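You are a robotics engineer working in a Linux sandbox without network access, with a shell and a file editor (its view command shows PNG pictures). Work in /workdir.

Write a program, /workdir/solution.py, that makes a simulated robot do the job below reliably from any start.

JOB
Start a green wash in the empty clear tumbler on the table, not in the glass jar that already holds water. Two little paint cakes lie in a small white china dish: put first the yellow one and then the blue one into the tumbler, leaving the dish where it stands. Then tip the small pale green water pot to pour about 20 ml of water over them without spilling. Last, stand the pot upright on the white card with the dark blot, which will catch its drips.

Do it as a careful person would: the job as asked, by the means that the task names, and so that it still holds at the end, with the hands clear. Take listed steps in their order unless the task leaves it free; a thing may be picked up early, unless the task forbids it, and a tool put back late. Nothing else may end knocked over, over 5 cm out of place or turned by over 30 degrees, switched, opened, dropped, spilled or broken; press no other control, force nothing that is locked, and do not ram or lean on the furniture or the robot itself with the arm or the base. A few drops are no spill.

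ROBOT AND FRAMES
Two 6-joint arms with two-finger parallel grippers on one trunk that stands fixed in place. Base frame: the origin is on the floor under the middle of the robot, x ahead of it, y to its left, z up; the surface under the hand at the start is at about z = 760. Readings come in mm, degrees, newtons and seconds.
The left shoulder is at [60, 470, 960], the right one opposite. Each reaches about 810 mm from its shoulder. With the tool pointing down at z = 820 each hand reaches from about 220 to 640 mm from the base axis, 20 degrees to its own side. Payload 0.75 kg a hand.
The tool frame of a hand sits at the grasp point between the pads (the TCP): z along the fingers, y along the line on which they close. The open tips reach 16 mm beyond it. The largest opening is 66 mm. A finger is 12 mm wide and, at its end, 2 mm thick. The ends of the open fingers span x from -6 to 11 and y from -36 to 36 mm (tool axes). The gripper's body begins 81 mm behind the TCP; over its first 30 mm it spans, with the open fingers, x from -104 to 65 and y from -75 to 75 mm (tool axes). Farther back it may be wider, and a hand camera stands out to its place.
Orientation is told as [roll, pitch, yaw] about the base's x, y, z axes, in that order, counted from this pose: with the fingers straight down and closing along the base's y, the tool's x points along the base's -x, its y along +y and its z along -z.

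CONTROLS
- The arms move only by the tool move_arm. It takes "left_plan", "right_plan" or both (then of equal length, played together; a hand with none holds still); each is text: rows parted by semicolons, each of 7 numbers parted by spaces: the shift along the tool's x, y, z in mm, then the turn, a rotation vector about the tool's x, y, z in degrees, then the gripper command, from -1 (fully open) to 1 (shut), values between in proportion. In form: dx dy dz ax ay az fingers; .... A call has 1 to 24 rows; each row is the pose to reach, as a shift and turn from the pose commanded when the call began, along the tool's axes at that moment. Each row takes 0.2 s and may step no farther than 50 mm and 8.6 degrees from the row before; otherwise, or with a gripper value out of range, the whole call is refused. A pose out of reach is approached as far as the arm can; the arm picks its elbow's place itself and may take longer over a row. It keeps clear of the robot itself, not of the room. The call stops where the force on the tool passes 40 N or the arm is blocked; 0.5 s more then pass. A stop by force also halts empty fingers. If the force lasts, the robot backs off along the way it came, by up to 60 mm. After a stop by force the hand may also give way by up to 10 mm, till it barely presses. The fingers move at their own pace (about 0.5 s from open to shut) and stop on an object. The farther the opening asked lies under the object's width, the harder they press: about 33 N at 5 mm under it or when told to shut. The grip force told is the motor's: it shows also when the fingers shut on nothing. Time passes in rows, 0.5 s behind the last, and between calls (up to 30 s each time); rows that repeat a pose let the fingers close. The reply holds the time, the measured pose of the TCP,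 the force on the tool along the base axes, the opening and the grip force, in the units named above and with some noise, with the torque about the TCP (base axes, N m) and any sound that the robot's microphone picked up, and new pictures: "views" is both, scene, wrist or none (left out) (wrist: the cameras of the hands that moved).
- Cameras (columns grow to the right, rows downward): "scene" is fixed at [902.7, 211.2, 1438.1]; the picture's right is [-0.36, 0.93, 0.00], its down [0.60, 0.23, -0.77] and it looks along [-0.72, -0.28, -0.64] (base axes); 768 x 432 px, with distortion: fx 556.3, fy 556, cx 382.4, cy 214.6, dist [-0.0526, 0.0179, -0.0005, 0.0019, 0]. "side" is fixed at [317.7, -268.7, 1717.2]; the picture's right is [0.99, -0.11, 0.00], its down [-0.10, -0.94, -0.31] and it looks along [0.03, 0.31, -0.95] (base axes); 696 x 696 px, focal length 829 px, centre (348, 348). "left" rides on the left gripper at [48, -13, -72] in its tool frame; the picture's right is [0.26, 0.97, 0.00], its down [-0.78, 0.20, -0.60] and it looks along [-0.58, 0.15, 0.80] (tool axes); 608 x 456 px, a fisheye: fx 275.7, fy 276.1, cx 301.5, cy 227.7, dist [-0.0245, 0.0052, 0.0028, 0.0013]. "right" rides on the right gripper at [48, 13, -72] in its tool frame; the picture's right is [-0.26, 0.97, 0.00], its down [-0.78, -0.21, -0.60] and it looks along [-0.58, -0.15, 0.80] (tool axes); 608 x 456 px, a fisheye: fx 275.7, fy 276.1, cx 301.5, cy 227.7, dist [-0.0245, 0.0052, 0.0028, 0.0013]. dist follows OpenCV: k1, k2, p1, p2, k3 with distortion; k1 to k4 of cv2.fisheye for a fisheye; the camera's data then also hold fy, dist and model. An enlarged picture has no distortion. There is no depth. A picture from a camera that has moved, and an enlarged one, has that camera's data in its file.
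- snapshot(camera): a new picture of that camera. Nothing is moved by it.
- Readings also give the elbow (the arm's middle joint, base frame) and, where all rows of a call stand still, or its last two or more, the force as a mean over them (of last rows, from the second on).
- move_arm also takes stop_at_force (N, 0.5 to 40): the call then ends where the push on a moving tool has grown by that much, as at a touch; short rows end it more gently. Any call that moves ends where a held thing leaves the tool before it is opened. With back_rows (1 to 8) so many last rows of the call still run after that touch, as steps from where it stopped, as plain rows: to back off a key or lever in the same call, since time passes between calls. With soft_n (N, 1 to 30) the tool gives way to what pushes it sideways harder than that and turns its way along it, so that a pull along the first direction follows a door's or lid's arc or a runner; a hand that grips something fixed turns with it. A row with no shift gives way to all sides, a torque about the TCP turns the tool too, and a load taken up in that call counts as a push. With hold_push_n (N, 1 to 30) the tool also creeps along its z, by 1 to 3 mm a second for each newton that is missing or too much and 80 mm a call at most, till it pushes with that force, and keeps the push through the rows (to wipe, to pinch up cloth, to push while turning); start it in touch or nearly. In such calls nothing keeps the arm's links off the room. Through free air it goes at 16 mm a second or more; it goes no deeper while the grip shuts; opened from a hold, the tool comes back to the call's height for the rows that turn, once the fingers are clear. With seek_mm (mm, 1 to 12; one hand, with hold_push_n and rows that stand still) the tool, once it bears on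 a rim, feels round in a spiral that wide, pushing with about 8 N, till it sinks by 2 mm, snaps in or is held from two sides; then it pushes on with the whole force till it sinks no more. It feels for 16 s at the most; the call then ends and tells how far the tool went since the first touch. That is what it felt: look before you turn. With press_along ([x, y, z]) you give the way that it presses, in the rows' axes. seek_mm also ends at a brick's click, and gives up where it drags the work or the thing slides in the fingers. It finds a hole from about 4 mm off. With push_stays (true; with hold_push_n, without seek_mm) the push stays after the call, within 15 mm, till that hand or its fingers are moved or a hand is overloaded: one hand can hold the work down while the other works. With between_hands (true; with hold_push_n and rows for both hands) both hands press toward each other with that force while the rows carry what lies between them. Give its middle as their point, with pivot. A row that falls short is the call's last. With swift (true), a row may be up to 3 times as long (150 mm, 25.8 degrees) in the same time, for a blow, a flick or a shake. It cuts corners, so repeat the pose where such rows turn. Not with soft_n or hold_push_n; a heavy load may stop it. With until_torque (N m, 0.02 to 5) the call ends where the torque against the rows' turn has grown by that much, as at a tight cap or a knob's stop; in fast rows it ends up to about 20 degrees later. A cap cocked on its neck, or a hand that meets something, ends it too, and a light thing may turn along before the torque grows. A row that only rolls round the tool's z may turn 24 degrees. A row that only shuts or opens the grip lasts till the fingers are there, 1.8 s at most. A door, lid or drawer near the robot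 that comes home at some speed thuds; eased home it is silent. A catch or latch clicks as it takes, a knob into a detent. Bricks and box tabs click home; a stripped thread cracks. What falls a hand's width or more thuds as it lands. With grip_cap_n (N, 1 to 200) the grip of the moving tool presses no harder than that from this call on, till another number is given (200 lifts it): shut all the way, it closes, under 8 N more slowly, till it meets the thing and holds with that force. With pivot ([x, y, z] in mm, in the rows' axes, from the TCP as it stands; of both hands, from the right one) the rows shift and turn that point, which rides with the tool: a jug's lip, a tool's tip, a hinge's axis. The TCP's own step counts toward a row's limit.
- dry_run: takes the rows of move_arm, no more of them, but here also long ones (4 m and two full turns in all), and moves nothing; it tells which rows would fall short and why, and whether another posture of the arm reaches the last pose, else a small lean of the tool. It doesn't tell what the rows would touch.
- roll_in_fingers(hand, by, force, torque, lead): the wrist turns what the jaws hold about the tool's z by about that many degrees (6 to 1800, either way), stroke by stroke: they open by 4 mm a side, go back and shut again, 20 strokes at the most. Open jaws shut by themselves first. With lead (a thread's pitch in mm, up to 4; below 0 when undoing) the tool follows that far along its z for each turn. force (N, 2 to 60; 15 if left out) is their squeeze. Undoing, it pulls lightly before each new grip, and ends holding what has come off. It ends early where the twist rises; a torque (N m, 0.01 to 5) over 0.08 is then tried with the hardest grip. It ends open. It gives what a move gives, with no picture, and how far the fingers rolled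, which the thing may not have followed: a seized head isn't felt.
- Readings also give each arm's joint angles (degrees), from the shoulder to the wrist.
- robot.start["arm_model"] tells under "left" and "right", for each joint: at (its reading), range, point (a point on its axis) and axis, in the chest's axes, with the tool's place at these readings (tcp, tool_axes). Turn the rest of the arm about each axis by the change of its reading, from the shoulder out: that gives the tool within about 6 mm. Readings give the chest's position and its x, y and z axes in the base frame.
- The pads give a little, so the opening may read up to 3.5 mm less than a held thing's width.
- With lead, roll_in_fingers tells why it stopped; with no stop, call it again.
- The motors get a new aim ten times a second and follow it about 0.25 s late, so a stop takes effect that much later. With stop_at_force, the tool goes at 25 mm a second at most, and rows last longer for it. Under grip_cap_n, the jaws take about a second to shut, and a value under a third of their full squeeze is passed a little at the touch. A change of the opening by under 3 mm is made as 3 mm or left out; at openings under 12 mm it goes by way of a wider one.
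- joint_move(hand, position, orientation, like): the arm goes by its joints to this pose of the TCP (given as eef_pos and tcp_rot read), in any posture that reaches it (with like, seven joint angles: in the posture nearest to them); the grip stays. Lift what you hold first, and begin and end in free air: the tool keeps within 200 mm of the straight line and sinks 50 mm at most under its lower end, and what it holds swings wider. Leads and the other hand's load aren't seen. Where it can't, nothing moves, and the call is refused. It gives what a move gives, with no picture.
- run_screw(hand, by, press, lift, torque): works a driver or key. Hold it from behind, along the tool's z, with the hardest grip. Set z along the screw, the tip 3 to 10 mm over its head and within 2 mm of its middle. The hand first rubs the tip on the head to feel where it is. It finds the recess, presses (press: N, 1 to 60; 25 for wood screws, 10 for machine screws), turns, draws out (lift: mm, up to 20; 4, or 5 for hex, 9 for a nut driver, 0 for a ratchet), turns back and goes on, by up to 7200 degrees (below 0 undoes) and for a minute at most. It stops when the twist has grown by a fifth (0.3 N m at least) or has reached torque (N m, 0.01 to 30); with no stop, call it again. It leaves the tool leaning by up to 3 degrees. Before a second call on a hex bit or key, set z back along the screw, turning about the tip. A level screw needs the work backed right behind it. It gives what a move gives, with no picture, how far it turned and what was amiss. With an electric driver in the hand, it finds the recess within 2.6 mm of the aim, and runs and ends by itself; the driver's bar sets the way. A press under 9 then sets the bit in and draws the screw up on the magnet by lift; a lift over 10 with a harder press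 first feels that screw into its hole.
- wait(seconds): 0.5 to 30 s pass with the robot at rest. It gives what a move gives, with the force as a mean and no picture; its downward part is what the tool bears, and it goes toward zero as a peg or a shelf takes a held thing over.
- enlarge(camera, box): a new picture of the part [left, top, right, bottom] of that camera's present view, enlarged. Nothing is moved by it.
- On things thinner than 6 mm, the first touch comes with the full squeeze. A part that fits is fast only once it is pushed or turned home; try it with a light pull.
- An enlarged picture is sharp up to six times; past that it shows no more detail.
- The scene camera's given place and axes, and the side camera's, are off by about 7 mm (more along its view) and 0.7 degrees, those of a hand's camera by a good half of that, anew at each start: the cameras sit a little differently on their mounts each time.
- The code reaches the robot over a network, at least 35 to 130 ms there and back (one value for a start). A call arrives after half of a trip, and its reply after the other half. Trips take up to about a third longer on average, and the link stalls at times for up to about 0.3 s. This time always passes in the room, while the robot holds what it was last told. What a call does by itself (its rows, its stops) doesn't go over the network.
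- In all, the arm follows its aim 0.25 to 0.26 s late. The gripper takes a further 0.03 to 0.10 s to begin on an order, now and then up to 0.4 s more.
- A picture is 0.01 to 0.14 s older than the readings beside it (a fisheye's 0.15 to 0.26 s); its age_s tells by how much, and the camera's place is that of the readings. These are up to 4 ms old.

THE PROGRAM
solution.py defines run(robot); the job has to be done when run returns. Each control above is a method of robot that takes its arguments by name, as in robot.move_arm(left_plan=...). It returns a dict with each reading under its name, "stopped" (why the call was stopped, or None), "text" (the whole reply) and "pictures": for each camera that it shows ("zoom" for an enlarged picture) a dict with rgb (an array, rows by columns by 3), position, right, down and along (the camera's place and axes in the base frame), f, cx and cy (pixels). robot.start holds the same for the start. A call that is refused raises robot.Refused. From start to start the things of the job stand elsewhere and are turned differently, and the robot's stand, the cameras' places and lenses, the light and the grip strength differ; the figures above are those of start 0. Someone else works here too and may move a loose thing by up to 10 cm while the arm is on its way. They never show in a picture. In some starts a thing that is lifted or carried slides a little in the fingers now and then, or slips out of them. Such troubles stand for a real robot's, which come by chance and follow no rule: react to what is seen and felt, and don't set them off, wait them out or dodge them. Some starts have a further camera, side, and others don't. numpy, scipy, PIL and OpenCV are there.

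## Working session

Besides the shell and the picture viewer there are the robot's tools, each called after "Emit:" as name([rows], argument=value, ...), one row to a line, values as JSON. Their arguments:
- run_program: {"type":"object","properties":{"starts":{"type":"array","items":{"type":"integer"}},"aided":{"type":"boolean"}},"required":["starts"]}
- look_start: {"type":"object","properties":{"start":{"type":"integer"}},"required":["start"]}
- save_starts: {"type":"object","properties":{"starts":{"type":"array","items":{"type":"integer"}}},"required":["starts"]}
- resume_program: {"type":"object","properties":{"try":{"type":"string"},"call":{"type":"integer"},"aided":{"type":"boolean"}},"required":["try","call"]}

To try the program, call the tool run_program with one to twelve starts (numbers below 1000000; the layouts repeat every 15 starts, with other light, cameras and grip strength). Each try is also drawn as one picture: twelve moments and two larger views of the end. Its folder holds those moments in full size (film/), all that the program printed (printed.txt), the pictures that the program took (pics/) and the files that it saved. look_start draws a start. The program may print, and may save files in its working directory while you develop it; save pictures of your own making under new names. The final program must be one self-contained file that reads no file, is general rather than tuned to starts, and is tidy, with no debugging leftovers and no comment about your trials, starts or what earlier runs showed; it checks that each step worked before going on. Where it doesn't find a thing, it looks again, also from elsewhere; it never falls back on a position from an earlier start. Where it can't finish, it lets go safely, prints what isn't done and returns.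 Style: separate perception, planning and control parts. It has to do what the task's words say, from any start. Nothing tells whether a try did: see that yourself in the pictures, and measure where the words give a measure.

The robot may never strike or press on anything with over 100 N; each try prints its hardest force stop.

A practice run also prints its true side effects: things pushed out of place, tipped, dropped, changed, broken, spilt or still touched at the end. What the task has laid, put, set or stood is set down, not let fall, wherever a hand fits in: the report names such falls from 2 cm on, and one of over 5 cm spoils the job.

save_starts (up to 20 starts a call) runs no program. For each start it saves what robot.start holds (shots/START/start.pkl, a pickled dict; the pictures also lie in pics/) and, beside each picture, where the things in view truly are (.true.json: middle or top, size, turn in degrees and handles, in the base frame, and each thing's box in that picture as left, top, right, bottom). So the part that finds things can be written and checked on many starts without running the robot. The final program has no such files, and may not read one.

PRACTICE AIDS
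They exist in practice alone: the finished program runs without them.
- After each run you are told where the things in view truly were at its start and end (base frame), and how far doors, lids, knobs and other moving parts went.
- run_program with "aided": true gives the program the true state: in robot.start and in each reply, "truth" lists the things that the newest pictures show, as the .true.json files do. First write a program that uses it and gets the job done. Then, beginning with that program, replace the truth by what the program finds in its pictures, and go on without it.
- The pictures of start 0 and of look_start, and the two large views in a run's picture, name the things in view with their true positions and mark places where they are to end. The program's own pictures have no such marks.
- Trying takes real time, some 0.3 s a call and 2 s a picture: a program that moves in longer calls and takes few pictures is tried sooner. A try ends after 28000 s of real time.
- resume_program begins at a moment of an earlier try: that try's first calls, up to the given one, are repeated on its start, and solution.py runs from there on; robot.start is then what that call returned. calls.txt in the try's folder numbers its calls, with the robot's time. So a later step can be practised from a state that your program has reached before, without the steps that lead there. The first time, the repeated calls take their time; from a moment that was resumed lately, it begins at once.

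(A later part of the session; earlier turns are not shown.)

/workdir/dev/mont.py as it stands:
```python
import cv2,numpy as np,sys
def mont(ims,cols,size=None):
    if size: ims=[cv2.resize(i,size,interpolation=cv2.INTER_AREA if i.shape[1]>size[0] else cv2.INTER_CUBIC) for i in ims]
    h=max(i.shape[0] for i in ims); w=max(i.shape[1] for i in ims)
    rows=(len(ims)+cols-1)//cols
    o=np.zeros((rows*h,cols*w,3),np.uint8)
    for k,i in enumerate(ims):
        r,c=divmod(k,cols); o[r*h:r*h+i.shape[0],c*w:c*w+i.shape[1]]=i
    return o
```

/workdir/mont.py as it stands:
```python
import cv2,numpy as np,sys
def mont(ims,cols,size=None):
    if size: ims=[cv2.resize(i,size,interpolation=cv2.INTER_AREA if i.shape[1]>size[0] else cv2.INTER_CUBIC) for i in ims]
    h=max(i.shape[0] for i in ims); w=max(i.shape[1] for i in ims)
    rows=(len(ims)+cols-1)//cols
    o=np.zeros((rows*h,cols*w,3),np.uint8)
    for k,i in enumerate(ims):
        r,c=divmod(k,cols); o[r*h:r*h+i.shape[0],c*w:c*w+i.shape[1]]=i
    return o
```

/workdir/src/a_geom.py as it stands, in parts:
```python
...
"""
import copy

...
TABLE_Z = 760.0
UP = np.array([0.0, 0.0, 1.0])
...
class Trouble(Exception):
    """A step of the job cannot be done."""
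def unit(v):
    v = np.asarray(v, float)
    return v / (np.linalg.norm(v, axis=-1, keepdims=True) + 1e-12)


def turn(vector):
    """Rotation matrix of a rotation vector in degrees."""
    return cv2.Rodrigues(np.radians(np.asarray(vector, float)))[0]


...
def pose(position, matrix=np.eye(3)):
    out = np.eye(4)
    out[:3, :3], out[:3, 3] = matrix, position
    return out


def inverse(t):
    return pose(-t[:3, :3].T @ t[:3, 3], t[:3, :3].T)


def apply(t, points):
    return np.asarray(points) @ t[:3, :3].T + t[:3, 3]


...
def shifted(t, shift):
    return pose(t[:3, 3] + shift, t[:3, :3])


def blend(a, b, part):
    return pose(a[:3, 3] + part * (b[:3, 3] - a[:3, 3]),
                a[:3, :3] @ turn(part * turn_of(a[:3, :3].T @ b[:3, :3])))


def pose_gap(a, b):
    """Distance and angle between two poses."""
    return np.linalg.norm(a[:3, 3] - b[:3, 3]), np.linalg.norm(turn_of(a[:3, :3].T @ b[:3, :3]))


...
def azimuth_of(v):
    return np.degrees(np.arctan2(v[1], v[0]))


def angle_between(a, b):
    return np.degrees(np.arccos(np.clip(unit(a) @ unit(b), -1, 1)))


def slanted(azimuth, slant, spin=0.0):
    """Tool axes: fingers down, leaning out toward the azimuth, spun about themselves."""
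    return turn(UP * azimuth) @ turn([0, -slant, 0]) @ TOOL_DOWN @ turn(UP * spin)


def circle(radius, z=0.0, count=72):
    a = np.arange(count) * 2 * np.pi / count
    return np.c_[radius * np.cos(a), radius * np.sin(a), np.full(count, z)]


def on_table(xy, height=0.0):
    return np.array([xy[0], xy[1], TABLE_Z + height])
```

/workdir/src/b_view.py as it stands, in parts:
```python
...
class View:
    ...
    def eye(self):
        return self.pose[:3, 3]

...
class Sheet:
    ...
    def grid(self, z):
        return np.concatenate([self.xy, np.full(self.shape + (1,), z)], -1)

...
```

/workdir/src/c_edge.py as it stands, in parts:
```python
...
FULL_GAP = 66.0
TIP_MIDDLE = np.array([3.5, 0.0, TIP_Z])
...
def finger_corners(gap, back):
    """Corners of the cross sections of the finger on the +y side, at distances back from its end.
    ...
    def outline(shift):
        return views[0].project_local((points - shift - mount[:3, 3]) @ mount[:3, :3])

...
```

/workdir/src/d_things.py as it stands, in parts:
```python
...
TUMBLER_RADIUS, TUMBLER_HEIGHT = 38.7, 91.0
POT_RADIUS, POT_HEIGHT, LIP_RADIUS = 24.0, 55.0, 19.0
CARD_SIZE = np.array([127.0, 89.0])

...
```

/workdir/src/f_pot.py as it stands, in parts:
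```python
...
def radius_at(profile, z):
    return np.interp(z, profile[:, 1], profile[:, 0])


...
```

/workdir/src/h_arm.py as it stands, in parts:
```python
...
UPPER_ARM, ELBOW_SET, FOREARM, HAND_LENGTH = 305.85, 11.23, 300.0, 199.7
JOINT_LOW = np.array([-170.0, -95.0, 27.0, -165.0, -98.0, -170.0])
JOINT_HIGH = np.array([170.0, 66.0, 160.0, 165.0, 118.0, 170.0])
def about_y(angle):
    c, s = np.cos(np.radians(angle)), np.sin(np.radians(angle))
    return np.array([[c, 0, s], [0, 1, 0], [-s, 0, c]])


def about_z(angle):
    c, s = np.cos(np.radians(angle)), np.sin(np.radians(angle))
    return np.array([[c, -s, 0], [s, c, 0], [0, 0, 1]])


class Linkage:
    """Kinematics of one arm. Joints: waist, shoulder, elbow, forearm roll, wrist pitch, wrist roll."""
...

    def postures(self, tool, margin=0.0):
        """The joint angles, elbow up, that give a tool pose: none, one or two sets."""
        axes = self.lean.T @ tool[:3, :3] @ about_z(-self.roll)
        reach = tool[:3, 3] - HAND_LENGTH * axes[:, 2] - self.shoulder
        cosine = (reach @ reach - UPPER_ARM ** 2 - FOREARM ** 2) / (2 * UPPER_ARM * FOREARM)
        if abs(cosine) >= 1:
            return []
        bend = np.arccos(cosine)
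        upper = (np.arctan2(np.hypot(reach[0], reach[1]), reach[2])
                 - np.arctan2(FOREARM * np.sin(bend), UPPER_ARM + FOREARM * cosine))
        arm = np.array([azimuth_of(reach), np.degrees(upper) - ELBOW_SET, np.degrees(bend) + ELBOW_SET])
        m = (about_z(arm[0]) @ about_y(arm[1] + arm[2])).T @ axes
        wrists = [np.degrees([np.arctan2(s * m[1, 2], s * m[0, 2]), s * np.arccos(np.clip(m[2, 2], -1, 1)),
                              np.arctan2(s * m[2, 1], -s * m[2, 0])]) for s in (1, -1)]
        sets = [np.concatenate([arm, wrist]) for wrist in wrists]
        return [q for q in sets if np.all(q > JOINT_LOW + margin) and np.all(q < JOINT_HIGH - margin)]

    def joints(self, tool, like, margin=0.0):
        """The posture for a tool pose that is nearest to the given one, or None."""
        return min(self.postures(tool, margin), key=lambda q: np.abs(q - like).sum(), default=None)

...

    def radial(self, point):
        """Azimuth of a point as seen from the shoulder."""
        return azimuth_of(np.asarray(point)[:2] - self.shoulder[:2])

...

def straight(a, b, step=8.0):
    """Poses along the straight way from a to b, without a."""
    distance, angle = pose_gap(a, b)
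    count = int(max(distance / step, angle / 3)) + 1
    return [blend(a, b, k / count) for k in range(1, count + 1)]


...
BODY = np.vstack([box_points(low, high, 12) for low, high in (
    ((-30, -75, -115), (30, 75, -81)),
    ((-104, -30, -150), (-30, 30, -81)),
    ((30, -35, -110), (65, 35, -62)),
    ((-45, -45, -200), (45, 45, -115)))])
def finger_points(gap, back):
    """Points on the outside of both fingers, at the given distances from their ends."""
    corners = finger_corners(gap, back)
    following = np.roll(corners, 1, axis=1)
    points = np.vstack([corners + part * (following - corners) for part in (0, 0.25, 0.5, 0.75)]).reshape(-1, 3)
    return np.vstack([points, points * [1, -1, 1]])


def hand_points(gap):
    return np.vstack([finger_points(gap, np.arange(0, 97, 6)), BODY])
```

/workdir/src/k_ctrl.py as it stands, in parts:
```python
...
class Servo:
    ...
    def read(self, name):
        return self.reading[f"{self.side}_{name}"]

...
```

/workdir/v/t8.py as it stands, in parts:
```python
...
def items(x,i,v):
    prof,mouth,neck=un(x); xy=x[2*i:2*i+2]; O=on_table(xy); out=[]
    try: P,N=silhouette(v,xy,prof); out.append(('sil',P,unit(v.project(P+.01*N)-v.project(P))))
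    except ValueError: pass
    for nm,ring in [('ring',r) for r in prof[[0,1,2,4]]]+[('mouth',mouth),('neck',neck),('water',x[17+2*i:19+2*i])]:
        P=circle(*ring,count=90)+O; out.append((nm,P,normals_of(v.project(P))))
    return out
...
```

View /workdir/v/a.png

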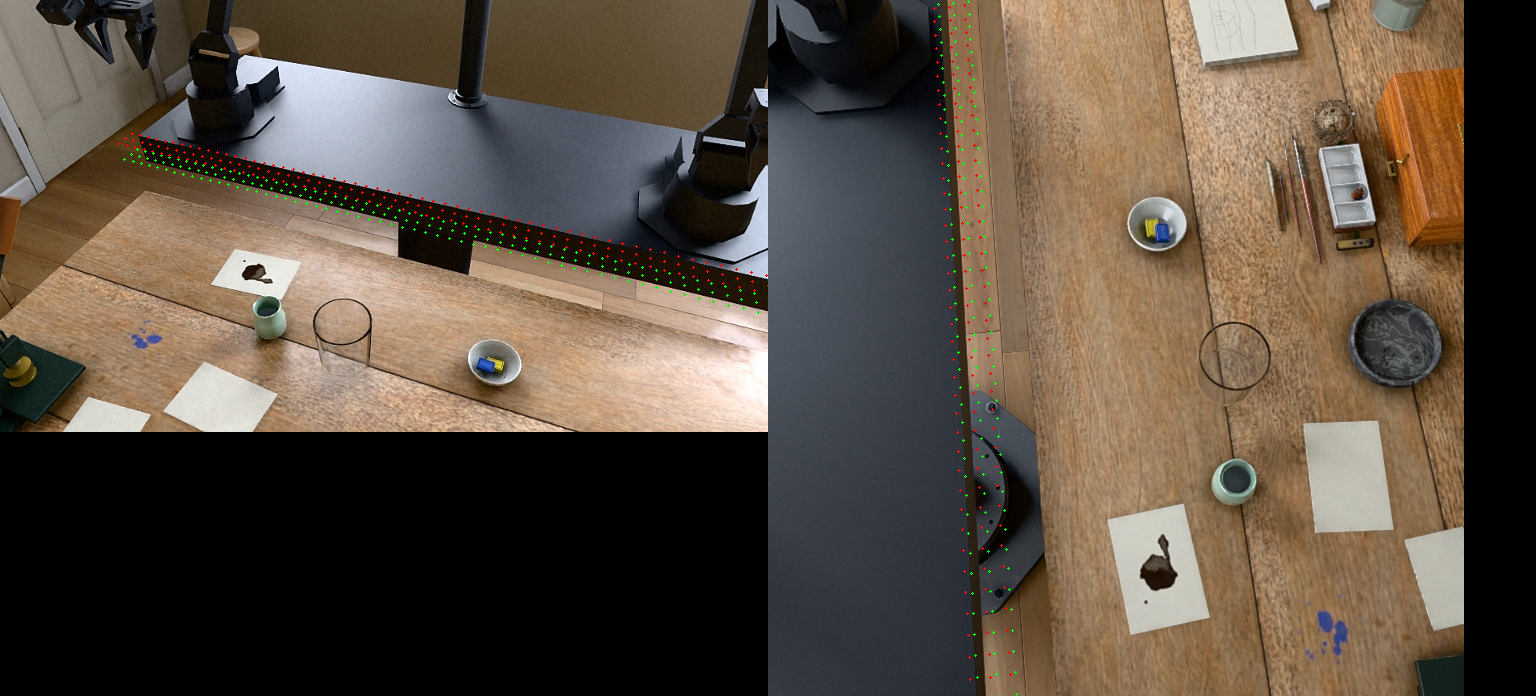

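```bash
cd /workdir; python3 - <<'E'
import re
p='src/h_arm.py'; s=open(p).read()
a=s.index('    def postures(self'); b=s.index('    def radial(self')
s=s[:a]+'''    def joints(self, tool, margin=0.0):
        """The joint angles (elbow up, wrist bent forward) that give a tool pose, or None."""
        axes = self.lean.T @ tool[:3, :3] @ about_z(-self.roll)
        reach = tool[:3, 3] - HAND_LENGTH * axes[:, 2] - self.shoulder
        cosine = (reach @ reach - UPPER_ARM ** 2 - FOREARM ** 2) / (2 * UPPER_ARM * FOREARM)
        if abs(cosine) >= 1:
            return None
        bend = np.arccos(cosine)
        upper = (np.arctan2(np.hypot(reach[0], reach[1]), reach[2])
                 - np.arctan2(FOREARM * np.sin(bend), UPPER_ARM + FOREARM * cosine))
        arm = np.array([azimuth_of(reach), np.degrees(upper) - ELBOW_SET, np.degrees(bend) + ELBOW_SET])
        m = (about_z(arm[0]) @ about_y(arm[1] + arm[2])).T @ axes
        wrist = np.degrees([np.arctan2(m[1, 2], m[0, 2]), np.arccos(np.clip(m[2, 2], -1, 1)),
                            np.arctan2(m[2, 1], -m[2, 0])])
        q = np.concatenate([arm, wrist])
        return q if np.all(q > JOINT_LOW + margin) and np.all(q < JOINT_HIGH - margin) else None

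    def trace(self, tools, margin=0.0):
        """Postures along closely spaced tool poses, or None where the arm cannot follow them smoothly."""
        path = []
        for tool in tools:
            q = self.joints(tool, margin)
            if q is None or path and np.abs(q - path[-1]).max() > 35:
                return None
            path.append(q)
        return np.array(path)

'''+s[b:]
s=s.replace("JOINT_LOW = np.array([-170.0, -95.0, 27.0, -165.0, -98.0, -170.0])","JOINT_LOW = np.array([-170.0, -95.0, 27.0, -165.0, 10.0, -170.0])")
s=s.replace('''def straight(a, b, step=8.0):
    """Poses along the straight way from a to b, without a."""
    distance, angle = pose_gap(a, b)
    count = int(max(distance / step, angle / 3)) + 1
    return [blend(a, b, k / count) for k in range(1, count + 1)]
''','''def discomfort(path):
    """Grows as joints come near the ends of their range, the straight wrist among them."""
    margin = np.minimum(path - JOINT_LOW, JOINT_HIGH - path).reshape(-1, 6).min(0)
    return np.exp(-margin / 8).sum()


def straight(*tools, step=8.0):
    """Closely spaced poses along straight lines through the given ones."""
    out = [tools[0]]
    for a, b in zip(tools, tools[1:]):
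        count = int(np.max(np.divide(pose_gap(a, b), (step, step / 2.5)))) + 1
        out += [blend(a, b, k / count) for k in range(1, count + 1)]
    return out


def tool_at(tips, axes):
    """The tool pose with these axes that has its fingertips at a point."""
    return pose(tips - axes @ TIP_MIDDLE, axes)
''')
open(p,'w').write(s)
E
cat > src/i_clear.py <<'E'
# ======================================================================================
# Planning: room to move
# ======================================================================================

PLATFORM_FRONT, PLATFORM_TOP = 190.0, 850.0
TRAVEL_Z = TABLE_Z + 120.0
TUMBLER_INSIDE = np.array([[32.3, 11.0], [37.2, 92.0]])
TUMBLER_OUTSIDE = np.array([[34.5, 0.0], [39.7, 92.0]])
DISH_OUTLINE = np.array([[20, 0], [34, 15], [37, 24.6], [35.2, 24.6], [32, 16], [18, 4]])


class Solid:
    """Signed distance from an upright round thing, given by its outline of (radius, height) pairs."""

    STEP, BELOW = 0.25, 10.0

    def __init__(self, outline):
        closed = np.vstack([[0, outline[0, 1]], outline, [0, outline[-1, 1]]])
        mask = cv2.fillPoly(np.zeros((900, 600), np.uint8), [self._cells(closed).astype(np.int32)], 1)
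        inside, outside = (cv2.distanceTransform(m, cv2.DIST_L2, cv2.DIST_MASK_PRECISE) for m in (mask, 1 - mask))
        self.field = (outside - inside) * self.STEP

    def _cells(self, pairs):
        return np.clip(np.round((pairs + [0, self.BELOW]) / self.STEP), 0, [599, 899]).astype(int)

    def distance(self, xy, points):
        local = points - on_table(xy)
        cells = self._cells(np.stack([np.hypot(local[..., 0], local[..., 1]), local[..., 2]], -1))
        return self.field[cells[..., 1], cells[..., 0]]


SOLIDS = {"dish": Solid(DISH_OUTLINE), "tumbler": Solid(TUMBLER_OUTSIDE), "pot": Solid(POT_OUTSIDE)}


def without(places, name):
    return {other: xy for other, xy in places.items() if other != name}


def clearance(points, places):
    """Distance of each point from the table, the robot's platform and the things at their places."""
    platform = np.hypot(np.maximum(points[..., 0] - PLATFORM_FRONT, 0), np.maximum(points[..., 2] - PLATFORM_TOP, 0))
    things = [SOLIDS[name].distance(xy, points) for name, xy in places.items() if name in SOLIDS]
    return np.min([points[..., 2] - TABLE_Z, platform, *things], axis=0)


def least_clearance(tools, points, places):
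    return min(clearance(apply(tool, points), places).min() for tool in tools)


def cake_distance(cake, points):
    beyond = np.abs(apply(inverse(cake), points)) - CAKE_HALF
    return np.linalg.norm(np.maximum(beyond, 0), axis=-1) + np.minimum(beyond.max(-1), 0)


def raised(tool, points, height=TRAVEL_Z):
    """The pose lifted, if need be, till all the points that ride on it are at the height."""
    return shifted(tool, UP * max(0.0, height - apply(tool, points)[:, 2].min()))


def overhead(model, tips, spin=0.0):
    """The posture with the fingertips at a point and the tool as steep as the arm's reach allows."""
    for slant in range(0, 51, 5):
        q = model.joints(tool_at(tips, slanted(model.radial(tips), slant, spin)), margin=6)
        if q is not None:
            return q
    raise Trouble("a place to look from is out of reach")


def route(model, start, goal, points):
    """Postures from start to goal, arched so that the points sink under neither end's nor the travel height."""
    part = np.linspace(0, 1, 21)[:, None]
    for arch in range(0, 30, 2):
        path = start + part * (goal - start) - arch * np.sin(np.pi * part) * np.eye(6)[1]
        lowest = [apply(model.tool(q), points)[:, 2].min() for q in path]
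        if min(lowest) > min(lowest[0], lowest[-1], TRAVEL_Z) - 4:
            return path
    raise Trouble("no way was found that stays above the things on the table")


E
cat > src/j_plan.py <<'E'
# ======================================================================================
# Planning: taking a cake and letting it into the tumbler
# ======================================================================================

SIDE_PLAY = 4.0
RELEASE_PLAY = 2.5
WALL_MARGIN = 2.5
HOVER = 22.0


def grip_risks(cake, other, places, axes, width):
    """Places for the fingertips round a cake, for given tool axes, and the risk of a miss at each."""
    down = unit(axes[:, 1] * axes[2, 1] - UP)
    along = np.cross(axes[:, 1], down)
    half_length, half_height = (np.abs(way @ cake[:3, :3]) @ CAKE_HALF for way in (along, down))
    offset, aside, bite = (grid.ravel() for grid in np.meshgrid(
        np.arange(-11, 11.1, 1.0), [-1.0, 0.0, 1.0], np.arange(3, 7.1, 0.75)))
    tips = (cake[:3, 3] + offset[:, None] * along + aside[:, None] * axes[:, 1]
            + (bite - half_height)[:, None] * down)
    shape = np.vstack([finger_corners(gap, np.arange(0, 25, 4)).reshape(-1, 3) for gap in (width, width + 2 * SIDE_PLAY)])
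    points = tips[:, None] + (np.vstack([shape, shape * [1, -1, 1]]) - TIP_MIDDLE) @ axes.T
    margins = [clearance(points, places).min(1) + 1.0, bite - 2.0, half_length - np.abs(offset),
               SIDE_PLAY - np.abs(aside)]
    if other is not None:
        margins.append(cake_distance(other, points).min(1))
    return tips, np.exp(-np.array(margins)).sum(0) + 0.002 * np.abs(offset)


def plan_cake_grip(model, cake, other, places):
    """The tool pose in which to shut the fingers on a cake, and the cake's width between them."""
    options = []
    for axis in np.flatnonzero(np.abs(cake[2, :3]) < 0.65):
        width = 2 * CAKE_HALF[axis]
        for sign, roll, slant in itertools.product((1, -1), (0.0, 0.5), range(-30, 31, 6)):
            closing = unit(sign * cake[:3, axis] * [1, 1, 1 - roll])
            forward = turn(closing * slant) @ unit(closing * closing[2] - UP)
            axes = np.c_[np.cross(closing, forward), closing, forward]
            grip = tool_at(cake[:3, 3], axes)
            path = model.trace(straight(grip, grip @ pose(-UP * HOVER), shifted(grip, UP * 110), step=30), margin=3)
            if path is not None:
                tips, risks = grip_risks(cake, other, places, axes, width)
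                cost = risks.min() + 0.2 * discomfort(path) + 0.002 * abs(slant) + 0.1 * roll + 0.15 * (width > 20)
                options.append((cost, tool_at(tips[risks.argmin()], axes), width))
    for cost, grip, width in sorted(options, key=lambda option: option[0]):
        hand = hand_points(width + 2 * SIDE_PLAY)
        way = [grip, grip @ pose(-UP * HOVER)]
        if cost < 6 and least_clearance(way, hand[hand[:, 2] < -15], places) > 6:
            return grip, width
    raise Trouble("the fingers find no room to take the cake")


def way_out(cake, other):
    """The shift that draws a gripped cake from under the other one, if that lies on it."""
    if other is None or other[2, 3] < cake[2, 3] + 2 or cake_distance(cake, other[:3, 3]) > 16:
        return UP * 18
    return 18 * unit(unit((cake[:3, 3] - other[:3, 3]) * [1, 1, 0]) + 1.2 * UP)


def deepest_entry(xy, axes, points):
    """The pose with these axes that brings the points, which ride on the tool, deepest into the tumbler."""
    rim = TUMBLER_INSIDE[-1, 1]
    offsets = (np.indices((25, 25)).reshape(2, -1).T - 12) * 1.25
    entries = np.c_[offsets, np.full(len(offsets), rim)]
    shape = (points - TIP_MIDDLE) @ axes.T
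    depth = np.full(len(entries), -20.0)
    for step in 48 * 0.5 ** np.arange(8):
        at = (entries + (depth + step)[:, None] * axes[:, 2])[:, None] + shape
        wall = radius_at(TUMBLER_INSIDE, at[..., 2]) - np.hypot(at[..., 0], at[..., 1])
        depth += step * (np.maximum(at[..., 2] - rim, wall).min(1) > WALL_MARGIN)
    best = depth.argmax()
    return tool_at(on_table(xy) + entries[best] + depth[best] * axes[:, 2], axes)


def backed_out(tool, points, height):
    """The pose drawn back along the fingers till all the points that ride on it are at the height."""
    return tool @ pose(UP * (height - apply(tool, points)[:, 2].min()) / tool[2, 2])


def plan_release(model, like, held, width, places):
    """The lowest pose in the tumbler in which the fingers can still open. Held: the cake's corners on the tool."""
    xy, gap = places["tumbler"], width + 2 * RELEASE_PLAY
    fingers = finger_corners(gap, np.arange(0, 70, 2.5))[:, 2:].reshape(-1, 3)
    points = np.vstack([fingers, fingers * [1, -1, 1], held])
    options = []
    for spin in (0, 90, -90, 150, -150):
        for slant in range(0, 52, 3):
            axes = slanted(model.radial(xy), slant, spin)
            if model.joints(tool_at(on_table(xy, TUMBLER_HEIGHT) + 20 * axes[:, 2], axes), margin=2) is None:
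                continue
            tool = deepest_entry(xy, axes, points)
            path = model.trace(straight(tool, backed_out(tool, points, TRAVEL_Z), step=20), margin=3)
            if path is not None and least_clearance([tool], BODY, places) > 5:
                fall = apply(tool, held)[:, 2].min() - TABLE_Z - TUMBLER_INSIDE[0, 1]
                options.append((fall + 2 * discomfort(path) + abs(spin) / 60 + abs(path[0, 5] - like[5]) / 200, tool))
                break
    if not options:
        raise Trouble("the tumbler is out of reach")
    return min(options, key=lambda option: option[0])[1]


# ======================================================================================
# Planning: taking, tipping and standing the pot
# ======================================================================================

POT_POINTS = np.vstack([circle(radius_at(POT_OUTSIDE, z), z, count=24) for z in (0, 4, 8.6, 19, 29.6, 37, 45, 55)])
POT_WIDTH = 2 * POT_OUTSIDE[:, 0].max()
POT_GRIPS = ((42.0, 27.0), (35.0, 25.0), (46.0, 31.0))
MOST_TILT = 82.0
LIP_SETBACK = 5.0


def tilt_of(thing):
    return angle_between(thing[:3, 2], UP)


def pot_in_hand(slant, height):
    """The pot's pose on a tool that comes at it aslant, with the hand camera above the pot's mouth."""
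    return inverse(pose([3.0, 0.0, height], slanted(0, slant, 180)))


def laden_points(held):
    return np.vstack([hand_points(POT_WIDTH), apply(held, POT_POINTS)])


def upright_axes(held, azimuth, tilt=0.0, side=1, lean=0.0):
    """Tool axes, facing the azimuth, at which the held pot is tilted by so much.

    The tilt comes mostly from a roll of the wrist to one side; a share of it, the lean, flattens the tool.
    """
    own = angle_between(held[:3, 2], -UP)
    slant = own + lean * tilt
    s, t = np.radians([own, slant])
    roll = np.arccos(np.clip((np.cos(np.radians(tilt)) - np.cos(s) * np.cos(t)) / (np.sin(s) * np.sin(t)), -1, 1))
    return slanted(azimuth, slant, 180 - azimuth_of(held[:3, 2]) + side * np.degrees(roll))


def standing_tool(held, foot, azimuth):
    """The tool pose at which the held pot stands upright with its foot at a point."""
    axes = upright_axes(held, azimuth)
    return pose(foot - axes @ held[:3, 3], axes)


def standing_options(model, held, foot, places):
    """(cost, azimuth, posture at travel height) for the ways in which a hand can be at a standing pot."""
    hand, options = hand_points(FULL_GAP), []
    for azimuth in model.radial(foot) + np.arange(-120, 121, 8):
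        tool = standing_tool(held, foot, azimuth)
        path = model.trace(straight(tool, raised(tool, laden_points(held)), step=25), margin=3)
        if path is not None:
            room = least_clearance([tool], hand, without(places, "pot"))
            if room > 7:
                options.append((discomfort(path) + np.exp((7 - room) / 6), azimuth, path[-1]))
    return sorted(options, key=lambda option: option[0])


def lip_of(pot):
    """The lowest point of a tilted pot's lip, and the level way that the water runs off it."""
    low = unit(-pot[2, :3] * [1, 1, 0])
    return apply(pot, POT_OUTSIDE[-1, 0] * low + POT_MOUTH[1] * UP), unit(pot[:3, 2] * [1, 1, 0])


def pouring_tools(held, xy, style, tilts):
    """Tool poses for these tilts, with the lip over the tumbler and all as low as its rim allows."""
    azimuth, side, lean = style
    points, tools = laden_points(held), []
    for tilt in tilts:
        lip, way = lip_of(pose(np.zeros(3), upright_axes(held, azimuth, max(tilt, 1.0), side, lean)) @ held)
        tool = pose(on_table(xy) - lip - LIP_SETBACK * way, upright_axes(held, azimuth, tilt, side, lean))
        at = apply(tool, points) - on_table(xy)
        beside = np.maximum(np.hypot(at[:, 0], at[:, 1]) - TUMBLER_OUTSIDE[-1, 0] - 8, 0)
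        tools.append(shifted(tool, UP * np.max(TUMBLER_OUTSIDE[-1, 1] + 9 - 1.5 * beside - at[:, 2])))
    return tools


def stream_clearance(tool, held):
    """How far the hand stays from the falling water."""
    lip, way = lip_of(tool @ held)
    at = apply(tool, hand_points(POT_WIDTH)) - lip
    at = at[at[:, 2] < 3] * [1, 1, 0]
    return np.linalg.norm(at - np.clip(at @ way, 0, 25)[:, None] * way, axis=1).min(initial=50.0)


def pouring_options(model, held, places):
    """(cost, style, posture with the pot upright) for the ways in which an arm can pour."""
    xy, tilts, options = places["tumbler"], np.linspace(0, MOST_TILT, 12), []
    for side, lean in itertools.product((1, -1), (0.08, 0.2, 0.32, 0.44, 0.56)):
        facing_x = pouring_tools(held, xy, (0.0, side, lean), tilts)
        if min(stream_clearance(tool, held) for tool in facing_x[7:]) < 10:
            continue
        fall = np.mean([lip_of(tool @ held)[0][2] for tool in facing_x[7:]]) - TABLE_Z - TUMBLER_HEIGHT
        for azimuth in model.radial(xy) + np.arange(-96, 97, 8):
            about_tumbler = pose(on_table(xy), about_z(azimuth)) @ pose(-on_table(xy))
            tools = [about_tumbler @ tool for tool in facing_x]
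            path = model.trace(tools, margin=3)
            if path is not None and least_clearance(tools[::2], BODY, without(places, "pot")) > 8:
                options.append((discomfort(path) + fall / 30, (azimuth, side, lean), path[0]))
    return sorted(options, key=lambda option: option[0])


def next_option(model, held, start, options):
    """The best of the options that the arm can swing to with the pot kept nearly upright, or None."""
    best = None
    for cost, choice, goal in options:
        if best is not None and cost > best[0]:
            break
        tilt = max(tilt_of(model.tool(q) @ held) for q in np.linspace(start, goal, 9)[1:-1])
        if tilt < 20 and (best is None or cost + tilt / 30 < best[0]):
            best = (cost + tilt / 30, choice, goal)
    return best


def plan_pot_grip(model, places, to_pour):
    """(cost, pot on the tool, azimuth) of the best grip from which the rest can be done, or None."""
    plans = []
    for rank, grip in enumerate(POT_GRIPS):
        held = pot_in_hand(*grip)
        stages = [pouring_options(model, held, places)] if to_pour else []
        stages.append(standing_options(model, held, on_table(places["card"], CARD_THICKNESS), places))
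        for cost, azimuth, q in standing_options(model, held, on_table(places["pot"]), places):
            for options in stages:
                step = next_option(model, held, q, options)
                if step is None:
                    break
                cost, q = cost + step[0], step[2]
            else:
                plans.append((cost + 0.3 * rank, held, azimuth))
    return min(plans, key=lambda plan: plan[0], default=None)


E
sed -i 's/^import copy$/import copy\nimport itertools/' src/a_geom.py
sed -i 's/^CARD_SIZE = np.array(\[127.0, 89.0\])/CARD_SIZE, CARD_THICKNESS = np.array([127.0, 89.0]), 1.3/' src/d_things.py
cat > dev/layouts.py <<'E'
LAY={}
for _s in range(15):
    import json
    _t={}
    for _f in glob.glob(f'/workdir/shots/{_s}/pics/*.true.json'):
        for _o in json.load(open(_f))['things']: _t[_o['name']]=np.array(_o['centre'][:2])
    LAY[_s]=dict(dish=_t['china tinting dish'],tumbler=_t['spare rinsing glass'],pot=_t['celadon water pot'],card=_t['blotted card'])
ST=pickle.load(open('/workdir/shots/0/start.pkl','rb')); KIN={h:Linkage(ST,h) for h in('left','right')}
def cakes(d): return pose(on_table(d,8)+[-5,1,0],turn([0,0,90])),pose(on_table(d,16.1)+[5.4,-10.3,0],turn([0,10,0])@turn([0,0,88]))
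E
cat > v/t11.py <<'E'
exec(open('/workdir/dev/load.py').read()); exec(open('/workdir/dev/layouts.py').read())
M=KIN['left']
for s,P in LAY.items():
    Y,B=cakes(P['dish']); t=time.time(); g,w=plan_cake_grip(M,Y,B,P); t1=time.time()-t
    held=apply(inverse(g)@Y,CAKE_CORNERS); t=time.time(); r=plan_release(M,M.joints(g),held,w,P); t2=time.time()-t
    f=apply(g,finger_points(w+8,np.arange(0,30,2)))
    print(s,'tips',apply(g,TIP_MIDDLE)-on_table(P['dish']),'z',g[:3,2],'x',g[:3,0].round(0),w,'dish %.1f blue %.1f'%(clearance(f,P).min(),cake_distance(B,f).min()),'| slant %.0f q5 %.0f fall %.0f'%(angle_between(r[:3,2],-UP),M.joints(r)[5],apply(r,held)[:,2].min()-771),'%.1f %.1f'%(t1,t2))
for xy in [(579,-18),(520,-60),(540,-20),(500,-100)]:
    P=dict(LAY[5],tumbler=np.array(xy,float)); del P['pot']
    try: r=plan_release(M,M.joints(g),held,w,P); print(xy,round(M.distance(xy)),'slant %.0f q5 %.0f fall %.0f'%(angle_between(r[:3,2],-UP),M.joints(r)[5],apply(r,held)[:,2].min()-771))
    except Trouble as e: print(xy,e)
E
python3 v/t11.py
```

```text
0 tips [-4.  9.  9.] z [-0.   -0.21 -0.98] x [-0. -1.  0.] 16.0 dish -0.5 blue 2.8 | slant 15 q5 0 fall 32 0.8 0.1
1 tips [-4.  9.  9.] z [-0.   -0.21 -0.98] x [-0. -1.  0.] 16.0 dish -0.5 blue 2.8 | slant 0 q5 -0 fall 35 0.6 0.1
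2 tips [-4.  9.  9.] z [-0.   -0.21 -0.98] x [-0. -1.  0.] 16.0 dish -0.5 blue 2.8 | slant 0 q5 -0 fall 35 0.8 0.1
3 tips [-4.  9.  9.] z [-0.   -0.21 -0.98] x [-0. -1.  0.] 16.0 dish -0.5 blue 2.8 | slant 0 q5 -0 fall 35 0.7 0.1
4 tips [-4.  9.  9.] z [-0.   -0.21 -0.98] x [-0. -1.  0.] 16.0 dish -0.5 blue 2.8 | slant 9 q5 -0 fall 32 0.8 0.1
5 tips [-4.  9.  9.] z [-0.   -0.21 -0.98] x [-0. -1.  0.] 16.0 dish -0.5 blue 2.8 | slant 18 q5 0 fall 31 0.8 0.1
6 tips [-4.  9.  9.] z [-0.   -0.21 -0.98] x [-0. -1.  0.] 16.0 dish -0.5 blue 2.8 | slant 0 q5 0 fall 35 0.8 0.1
7 tips [-4.  9.  9.] z [-0.   -0.21 -0.98] x [-0. -1.  0.] 16.0 dish -0.5 blue 2.8 | slant 6 q5 0 fall 32 0.8 0.1
8 tips [-4.  9.  9.] z [-0.   -0.21 -0.98] x [-0. -1.  0.] 16.0 dish -0.5 blue 2.8 | slant 0 q5 -0 fall 35 0.7 0.1
9 tips [-4.  9.  9.] z [-0.   -0.21 -0.98] x [-0. -1.  0.] 16.0 dish -0.5 blue 2.8 | slant 6 q5 -0 fall 32 0.7 0.1
10 tips [-4.  9.  9.] z [-0.   -0.21 -0.98] x [-0. -1.  0.] 16.0 dish -0.5 blue 2.8 | slant 0 q5 -0 fall 35 0.6 0.1
11 tips [-4.  9.  9.] z [-0.   -0.21 -0.98] x [-0. -1.  0.] 16.0 dish -0.5 blue 2.8 | slant 18 q5 0 fall 31 0.7 0.1
12 tips [-4.  9.  9.] z [-0.   -0.21 -0.98] x [-0. -1.  0.] 16.0 dish -0.5 blue 2.8 | slant 0 q5 -0 fall 35 0.7 0.1
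13 tips [-4.  9.  9.] z [-0.   -0.21 -0.98] x [-0. -1.  0.] 16.0 dish -0.5 blue 2.8 | slant 0 q5 0 fall 35 0.8 0.1
14 tips [-4.  9.  9.] z [-0.   -0.21 -0.98] x [-0. -1.  0.] 16.0 dish -0.5 blue 2.8 | slant 0 q5 -0 fall 35 0.8 0.1
(579, -18) 712 slant 45 q5 -0 fall 44
(520, -60) 702 slant 42 q5 -0 fall 42
(540, -20) 686 slant 36 q5 -0 fall 37
(500, -100) 720 slant 48 q5 -0 fall 45
```

```bash
cd /workdir; python3 - <<'E'
p='src/j_plan.py'; s=open(p).read()
s=s.replace("np.arange(-11, 11.1, 1.0), [-1.0, 0.0, 1.0], np.arange(3, 7.1, 0.75)))","np.arange(-11, 11.1, 1.0), np.arange(-1.5, 1.6, 0.75), np.arange(3, 7.1, 0.75)))")
s=s.replace("clearance(points, places).min(1) + 1.0, bite - 2.0,","clearance(points, places).min(1) + 2.0, bite - 2.5,")
s=s.replace("fall = apply(tool, held)[:, 2].min() - TABLE_Z - TUMBLER_INSIDE[0, 1]","fall = apply(tool, held)[:, 2].mean() - TABLE_Z - TUMBLER_INSIDE[0, 1]")
open(p,'w').write(s)
E
cat > v/t12.py <<'E'
exec(open('/workdir/dev/load.py').read()); exec(open('/workdir/dev/layouts.py').read())
for s,P in LAY.items():
  for h,M in KIN.items():
    t=time.time(); r=plan_pot_grip(M,P,True); t=time.time()-t
    if r is None: print(s,h,None,'%.1f'%t); continue
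    c,held,az=r; g=standing_tool(held,on_table(P['pot']),az); q=M.joints(raised(g,laden_points(held)))
    c2,style,q2=next_option(M,held,q,pouring_options(M,held,P)); T=pouring_tools(held,P['tumbler'],style,[0,50,70,80]); Q=np.array([M.joints(x) for x in T])
    c3,az3,q3=next_option(M,held,q2,standing_options(M,held,on_table(P['card'],1),P))
    print(s,h,'%.2f s%.0f off %.0f'%(c,angle_between(held[:3,2],-UP),az-M.radial(P['pot'])),M.joints(g)[2:].round(0),'| pour %.2f off %.0f'%(c2,style[0]-M.radial(P['tumbler'])),style[1:],Q[0,2:].round(0),Q[2,2:].round(0),'lip',np.round([lip_of(x@held)[0][2]-852 for x in T[1:]]),'| %.2f'%c3,q3[2:].round(0),'%.1f'%t)
E
python3 v/t12.py
```

```text
0 left None 0.2
0 right 2.67 s35 off 40 [95. 52. 33. 89.] | pour 1.27 off 24 (-1, 0.08) [ 60.  24.  47. 136.] [57. 28. 42. -4.] lip [42. 29. 20.] | 0.54 [119.  46.  45.  87.] 0.5
1 left None 0.2
1 right 2.89 s35 off 40 [87. 48. 35. 95.] | pour 1.46 off 16 (-1, 0.08) [ 54.  17.  46. 150.] [49. 20. 42. 11.] lip [42. 29. 20.] | 0.56 [100.  40.  43. 104.] 0.4
2 left None 0.2
2 right 2.51 s35 off 48 [81. 46. 43. 91.] | pour 1.15 off 40 (-1, 0.08) [ 68.  34.  52. 113.] [ 68.  40.  48. -28.] lip [42. 29. 20.] | 0.50 [122.  45.  50.  78.] 0.4
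3 left 2.38 s35 off -64 [ 96. -48.  48. -69.] | pour 1.09 off -72 (1, 0.08) [120. -42.  58. -63.] [123. -50.  58.  79.] lip [42. 29. 20.] | 0.48 [ 87. -39.  62. -85.] 0.4
3 right None 0.2
4 left None 0.2
4 right None 0.2
5 left None 0.2
5 right 2.76 s35 off 40 [83. 46. 37. 97.] | pour 1.35 off 24 (-1, 0.08) [ 54.  23.  49. 138.] [51. 27. 44. -2.] lip [42. 29. 20.] | 0.53 [112.  44.  46.  90.] 0.4
6 left None 0.3
6 right 3.84 s35 off 32 [ 71.  37.  36. 115.] | pour 2.25 off 8 (-1, 0.08) [ 46.   9.  48. 164.] [37. 10. 45. 26.] lip [42. 29. 20.] | 0.61 [111.  44.  46.  91.] 0.3
7 left None 0.2
7 right 3.54 s35 off 40 [97. 54. 33. 88.] | pour 2.09 off 16 (-1, 0.08) [ 43.  16.  51. 152.] [36. 17. 48. 14.] lip [42. 29. 20.] | 0.58 [121.  46.  45.  86.] 0.5
8 left None 0.2
8 right 2.42 s35 off 56 [88. 48. 46. 80.] | pour 1.12 off 48 (-1, 0.08) [ 72.  37.  55. 103.] [ 73.  44.  52. -39.] lip [42. 29. 20.] | 0.46 [109.  43.  52.  84.] 0.4
9 left None 0.2
9 right 2.45 s35 off 48 [87. 48. 41. 87.] | pour 1.12 off 40 (-1, 0.08) [ 74.  35.  50. 111.] [ 74.  42.  46. -31.] lip [42. 29. 20.] | 0.48 [110.  44.  52.  83.] 0.4
10 left None 0.2
10 right 2.54 s35 off 40 [81. 45. 37. 99.] | pour 1.15 off 32 (-1, 0.08) [ 70.  31.  47. 122.] [ 69.  37.  42. -20.] lip [42. 29. 20.] | 0.50 [99. 41. 48. 96.] 0.4
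11 left None 0.2
11 right 2.73 s35 off 40 [ 77.  43.  39. 101.] | pour 1.29 off 24 (-1, 0.08) [ 58.  24.  47. 137.] [55. 28. 43. -3.] lip [42. 29. 20.] | 0.54 [116.  45.  45.  88.] 0.4
12 left None 0.3
12 right 2.66 s35 off 40 [ 79.  44.  38. 100.] | pour 1.23 off 24 (-1, 0.08) [ 63.  25.  45. 135.] [60. 29. 41. -5.] lip [42. 29. 20.] | 0.53 [111.  44.  46.  91.] 0.4
13 left None 0.2
13 right 3.80 s35 off 32 [ 85.  45.  31. 105.] | pour 2.30 off 8 (-1, 0.08) [ 45.   9.  48. 164.] [36. 10. 45. 26.] lip [42. 29. 20.] | 0.59 [ 90.  37.  46. 109.] 0.3
14 left None 0.3
14 right 2.46 s35 off 48 [90. 50. 40. 85.] | pour 1.14 off 40 (-1, 0.08) [ 70.  34.  51. 113.] [ 70.  41.  47. -29.] lip [42. 29. 20.] | 0.48 [107.  43.  52.  85.] 0.4
```

```bash
cd /workdir; cat > v/t13.py <<'E'
exec(open('/workdir/dev/load.py').read()); exec(open('/workdir/dev/layouts.py').read())
print(ST['arm_model']['left']['range'])
P=LAY[4]
for h,M in KIN.items():
    print(h,[round(M.distance(P[k])) for k in('pot','tumbler','card')])
    for g in POT_GRIPS:
        held=pot_in_hand(*g)
        print(' ',g,'grip',[(round(c,1),round(a-M.radial(P['pot']))) for c,a,q in standing_options(M,held,on_table(P['pot']),P)],'pour',[(round(c,1),round(a[0]-M.radial(P['tumbler'])),a[1:]) for c,a,q in pouring_options(M,held,P)[:6]],'card',[(round(c,1),round(a-M.radial(P['card']))) for c,a,q in standing_options(M,held,on_table(P['card'],1),P)])
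E
python3 v/t13.py
```

```text
[[-175.0, 175.0], [-104.0, 70.0], [0.0, 0.0], [2.0, 178.0], [-175.0, 175.0], [-105.0, 126.0], [-175.0, 175.0]]
left [694, 615, 675]
  (42.0, 27.0) grip [(np.float64(1.1), 16), (np.float64(1.7), 8)] pour [] card [(np.float64(0.8), -24), (np.float64(0.8), 24), (np.float64(0.8), -16), (np.float64(0.8), 16), (np.float64(0.9), -32), (np.float64(0.9), 32), (np.float64(1.2), -8), (np.float64(1.2), 8)]
  (35.0, 25.0) grip [] pour [(np.float64(1.2), -24, (1, 0.08)), (np.float64(1.2), 24, (-1, 0.08)), (np.float64(1.2), -32, (1, 0.08)), (np.float64(1.2), 32, (-1, 0.08)), (np.float64(1.2), -16, (1, 0.08)), (np.float64(1.2), 16, (-1, 0.08))] card [(np.float64(1.2), -16), (np.float64(1.2), 16), (np.float64(1.2), -24), (np.float64(1.2), 24)]
  (46.0, 31.0) grip [(np.float64(1.1), 16), (np.float64(1.2), 24), (np.float64(1.7), 8)] pour [] card [(np.float64(0.8), -24), (np.float64(0.8), 24), (np.float64(0.9), -32), (np.float64(0.9), 32), (np.float64(0.9), -16), (np.float64(0.9), 16), (np.float64(1.4), -8), (np.float64(1.4), 8)]
right [612, 733, 512]
  (42.0, 27.0) grip [(np.float64(0.5), 40), (np.float64(0.5), -40), (np.float64(0.5), 32), (np.float64(0.5), -32), (np.float64(0.5), 48), (np.float64(0.5), -48), (np.float64(0.6), 24), (np.float64(0.6), -24), (np.float64(0.6), 56), (np.float64(0.6), -56), (np.float64(0.8), 16), (np.float64(0.8), -16), (np.float64(0.9), 64), (np.float64(0.9), -64)] pour [] card [(np.float64(0.3), 56), (np.float64(0.3), -56), (np.float64(0.3), 48), (np.float64(0.3), -48), (np.float64(0.3), 64), (np.float64(0.3), -64), (np.float64(0.3), 40), (np.float64(0.3), -40), (np.float64(0.3), 72), (np.float64(0.3), -72), (np.float64(0.4), 80), (np.float64(0.4), -80), (np.float64(0.4), 32), (np.float64(0.4), -32), (np.float64(0.4), 88), (np.float64(0.4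), -88), (np.float64(0.5), 24), (np.float64(0.5), -24), (np.float64(0.6), 96), (np.float64(0.6), -96), (np.float64(0.8), 104), (np.float64(0.8), -104), (np.float64(0.9), 16), (np.float64(0.9), -16), (np.float64(1.3), 112), (np.float64(1.3), -112)]
  (35.0, 25.0) grip [(np.float64(0.7), 32), (np.float64(0.7), -32), (np.float64(0.7), 40), (np.float64(0.7), -40), (np.float64(0.7), 24), (np.float64(0.7), -24), (np.float64(0.7), 48), (np.float64(0.7), -48), (np.float64(0.8), 16), (np.float64(0.8), -16), (np.float64(0.9), 56), (np.float64(0.9), -56), (np.float64(1.1), 64), (np.float64(1.1), -64), (np.float64(1.3), -8), (np.float64(1.3), 8)] pour [] card [(np.float64(0.5), 56), (np.float64(0.5), -56), (np.float64(0.5), 64), (np.float64(0.5), -64), (np.float64(0.5), 48), (np.float64(0.5), -48), (np.float64(0.5), 72), (np.float64(0.5), -72), (np.float64(0.5), 40), (np.float64(0.5), -40), (np.float64(0.5), 80), (np.float64(0.5), -80), (np.float64(0.6), 88), (np.float64(0.6), -88), (np.float64(0.6), 32), (np.float64(0.6), -32), (np.float64(0.6), 96), (np.float64(0.6), -96), (np.float64(0.8), 24), (np.float64(0.8), -24), (np.float64(0.8), 104), (np.float64(0.8), -104), (np.float64(1.0), 112), (np.float64(1.0), -112), (np.float64(1.1), 16), (np.float64(1.1), -16), (np.float64(1.5), 120), (np.float64(1.5), -120)]
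  (46.0, 31.0) grip [(np.float64(0.6), 40), (np.float64(0.6), -40), (np.float64(0.6), 32), (np.float64(0.6), -32), (np.float64(0.6), 48), (np.float64(0.6), -48), (np.float64(0.7), 24), (np.float64(0.7), -24), (np.float64(0.7), 56), (np.float64(0.7), -56), (np.float64(1.0), 64), (np.float64(1.0), -64), (np.float64(1.0), 16), (np.float64(1.0), -16)] pour [] card [(np.float64(0.4), 56), (np.float64(0.4), -56), (np.float64(0.4), 48), (np.float64(0.4), -48), (np.float64(0.4), 64), (np.float64(0.4), -64), (np.float64(0.4), 40), (np.float64(0.4), -40), (np.float64(0.4), 72), (np.float64(0.4), -72), (np.float64(0.5), 32), (np.float64(0.5), -32), (np.float64(0.5), 80), (np.float64(0.5), -80), (np.float64(0.6), 88), (np.float64(0.6), -88), (np.float64(0.6), 24), (np.float64(0.6), -24), (np.float64(0.7), 96), (np.float64(0.7), -96), (np.float64(0.9), 16), (np.float64(0.9), -16), (np.float64(1.0), 104), (np.float64(1.0), -104)]
```

```bash
cd /workdir; cat > v/t13.py <<'E'
exec(open('/workdir/dev/load.py').read()); exec(open('/workdir/dev/layouts.py').read())
xy=np.array([450.,0]); tilts=[45,52,60,67,75,82]
for g in POT_GRIPS:
    held=pot_in_hand(*g)
    for lean in (0.0,0.08,0.2,0.32,0.44,0.56):
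        T=pouring_tools(held,xy,(0.,1,lean),tilts)
        print(g,lean,'stream',np.round([stream_clearance(t,held) for t in T]),'lip',np.round([lip_of(t@held)[0][2]-852 for t in T]),'way',np.round([azimuth_of(lip_of(t@held)[1]) for t in T]),'body',round(least_clearance(T,BODY,{'tumbler':xy})),'wrist x',np.round([apply(t,-UP*200)[0]-450 for t in T[::2]]))
E
python3 v/t13.py
```

```text
(42.0, 27.0) 0.0 stream [ 7. 11. 15. 18. 23. 29.] lip [44. 40. 36. 33. 27. 19.] way [-117. -123. -130. -137. -148. -165.] body 38 wrist x [-114. -107. -102.]
(42.0, 27.0) 0.08 stream [ 4.  8. 12. 15. 19. 22.] lip [44. 40. 36. 33. 29. 23.] way [-119. -124. -129. -135. -143. -151.] body 34 wrist x [-121. -119. -118.]
(42.0, 27.0) 0.2 stream [ 0.  3.  7. 10. 13. 16.] lip [44. 40. 36. 32. 29. 25.] way [-123. -126. -130. -133. -138. -143.] body 29 wrist x [-132. -135. -139.]
(42.0, 27.0) 0.32 stream [ 0.  0.  2.  5.  8. 10.] lip [44. 40. 35. 31. 29. 28.] way [-127. -129. -131. -134. -136. -139.] body 27 wrist x [-141. -147. -154.]
(42.0, 27.0) 0.44 stream [0. 0. 1. 0. 2. 4.] lip [44. 42. 41. 39. 36. 33.] way [-131. -132. -134. -135. -136. -138.] body 25 wrist x [-148. -156. -164.]
(42.0, 27.0) 0.56 stream [0. 0. 1. 0. 0. 0.] lip [46. 47. 47. 46. 45. 51.] way [-136. -137. -138. -138. -138. -138.] body 16 wrist x [-153. -162. -169.]
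(35.0, 25.0) 0.0 stream [11. 15. 21. 26. 35. 35.] lip [44. 41. 36. 30. 27. 27.] way [-126. -134. -146. -161. -180. -180.] body 47 wrist x [-89. -81. -75.]
(35.0, 25.0) 0.08 stream [ 8. 12. 17. 21. 30. 38.] lip [45. 41. 37. 32. 22. 20.] way [-127. -133. -142. -151. -170. -180.] body 36 wrist x [-99. -95. -93.]
(35.0, 25.0) 0.2 stream [ 3.  7. 11. 15. 19. 24.] lip [45. 41. 38. 34. 28. 22.] way [-129. -134. -139. -144. -152. -161.] body 25 wrist x [-111. -114. -118.]
(35.0, 25.0) 0.32 stream [ 0.  2.  6.  9. 12. 15.] lip [44. 41. 37. 34. 29. 25.] way [-132. -135. -139. -142. -146. -150.] body 21 wrist x [-122. -130. -138.]
(35.0, 25.0) 0.44 stream [0. 0. 0. 2. 5. 7.] lip [44. 40. 36. 33. 31. 31.] way [-135. -137. -140. -142. -144. -146.] body 25 wrist x [-132. -142. -152.]
(35.0, 25.0) 0.56 stream [0. 1. 1. 0. 0. 0.] lip [44. 43. 42. 41. 38. 36.] way [-140. -141. -142. -143. -144. -145.] body 18 wrist x [-140. -152. -161.]
(46.0, 31.0) 0.0 stream [ 4.  7. 11. 14. 17. 21.] lip [44. 40. 35. 31. 27. 23.] way [-114. -118. -124. -130. -138. -147.] body 41 wrist x [-127. -122. -118.]
(46.0, 31.0) 0.08 stream [ 1.  4.  8. 11. 14. 17.] lip [44. 40. 35. 31. 28. 24.] way [-116. -120. -124. -129. -135. -141.] body 38 wrist x [-134. -133. -133.]
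(46.0, 31.0) 0.2 stream [ 0.  1.  4.  7.  9. 12.] lip [44. 40. 35. 30. 27. 24.] way [-120. -123. -126. -129. -132. -136.] body 31 wrist x [-143. -146. -151.]
(46.0, 31.0) 0.32 stream [1. 1. 0. 2. 4. 6.] lip [44. 40. 37. 34. 30. 30.] way [-124. -126. -128. -130. -132. -134.] body 30 wrist x [-151. -157. -164.]
(46.0, 31.0) 0.44 stream [0. 0. 1. 0. 1. 1.] lip [44. 43. 42. 41. 39. 36.] way [-129. -130. -131. -132. -133. -134.] body 25 wrist x [-157. -164. -171.]
(46.0, 31.0) 0.56 stream [0. 1. 0. 0. 0. 0.] lip [46. 47. 48. 48. 51. 57.] way [-134. -135. -135. -135. -135. -135.] body 15 wrist x [-161. -169. -174.]
```

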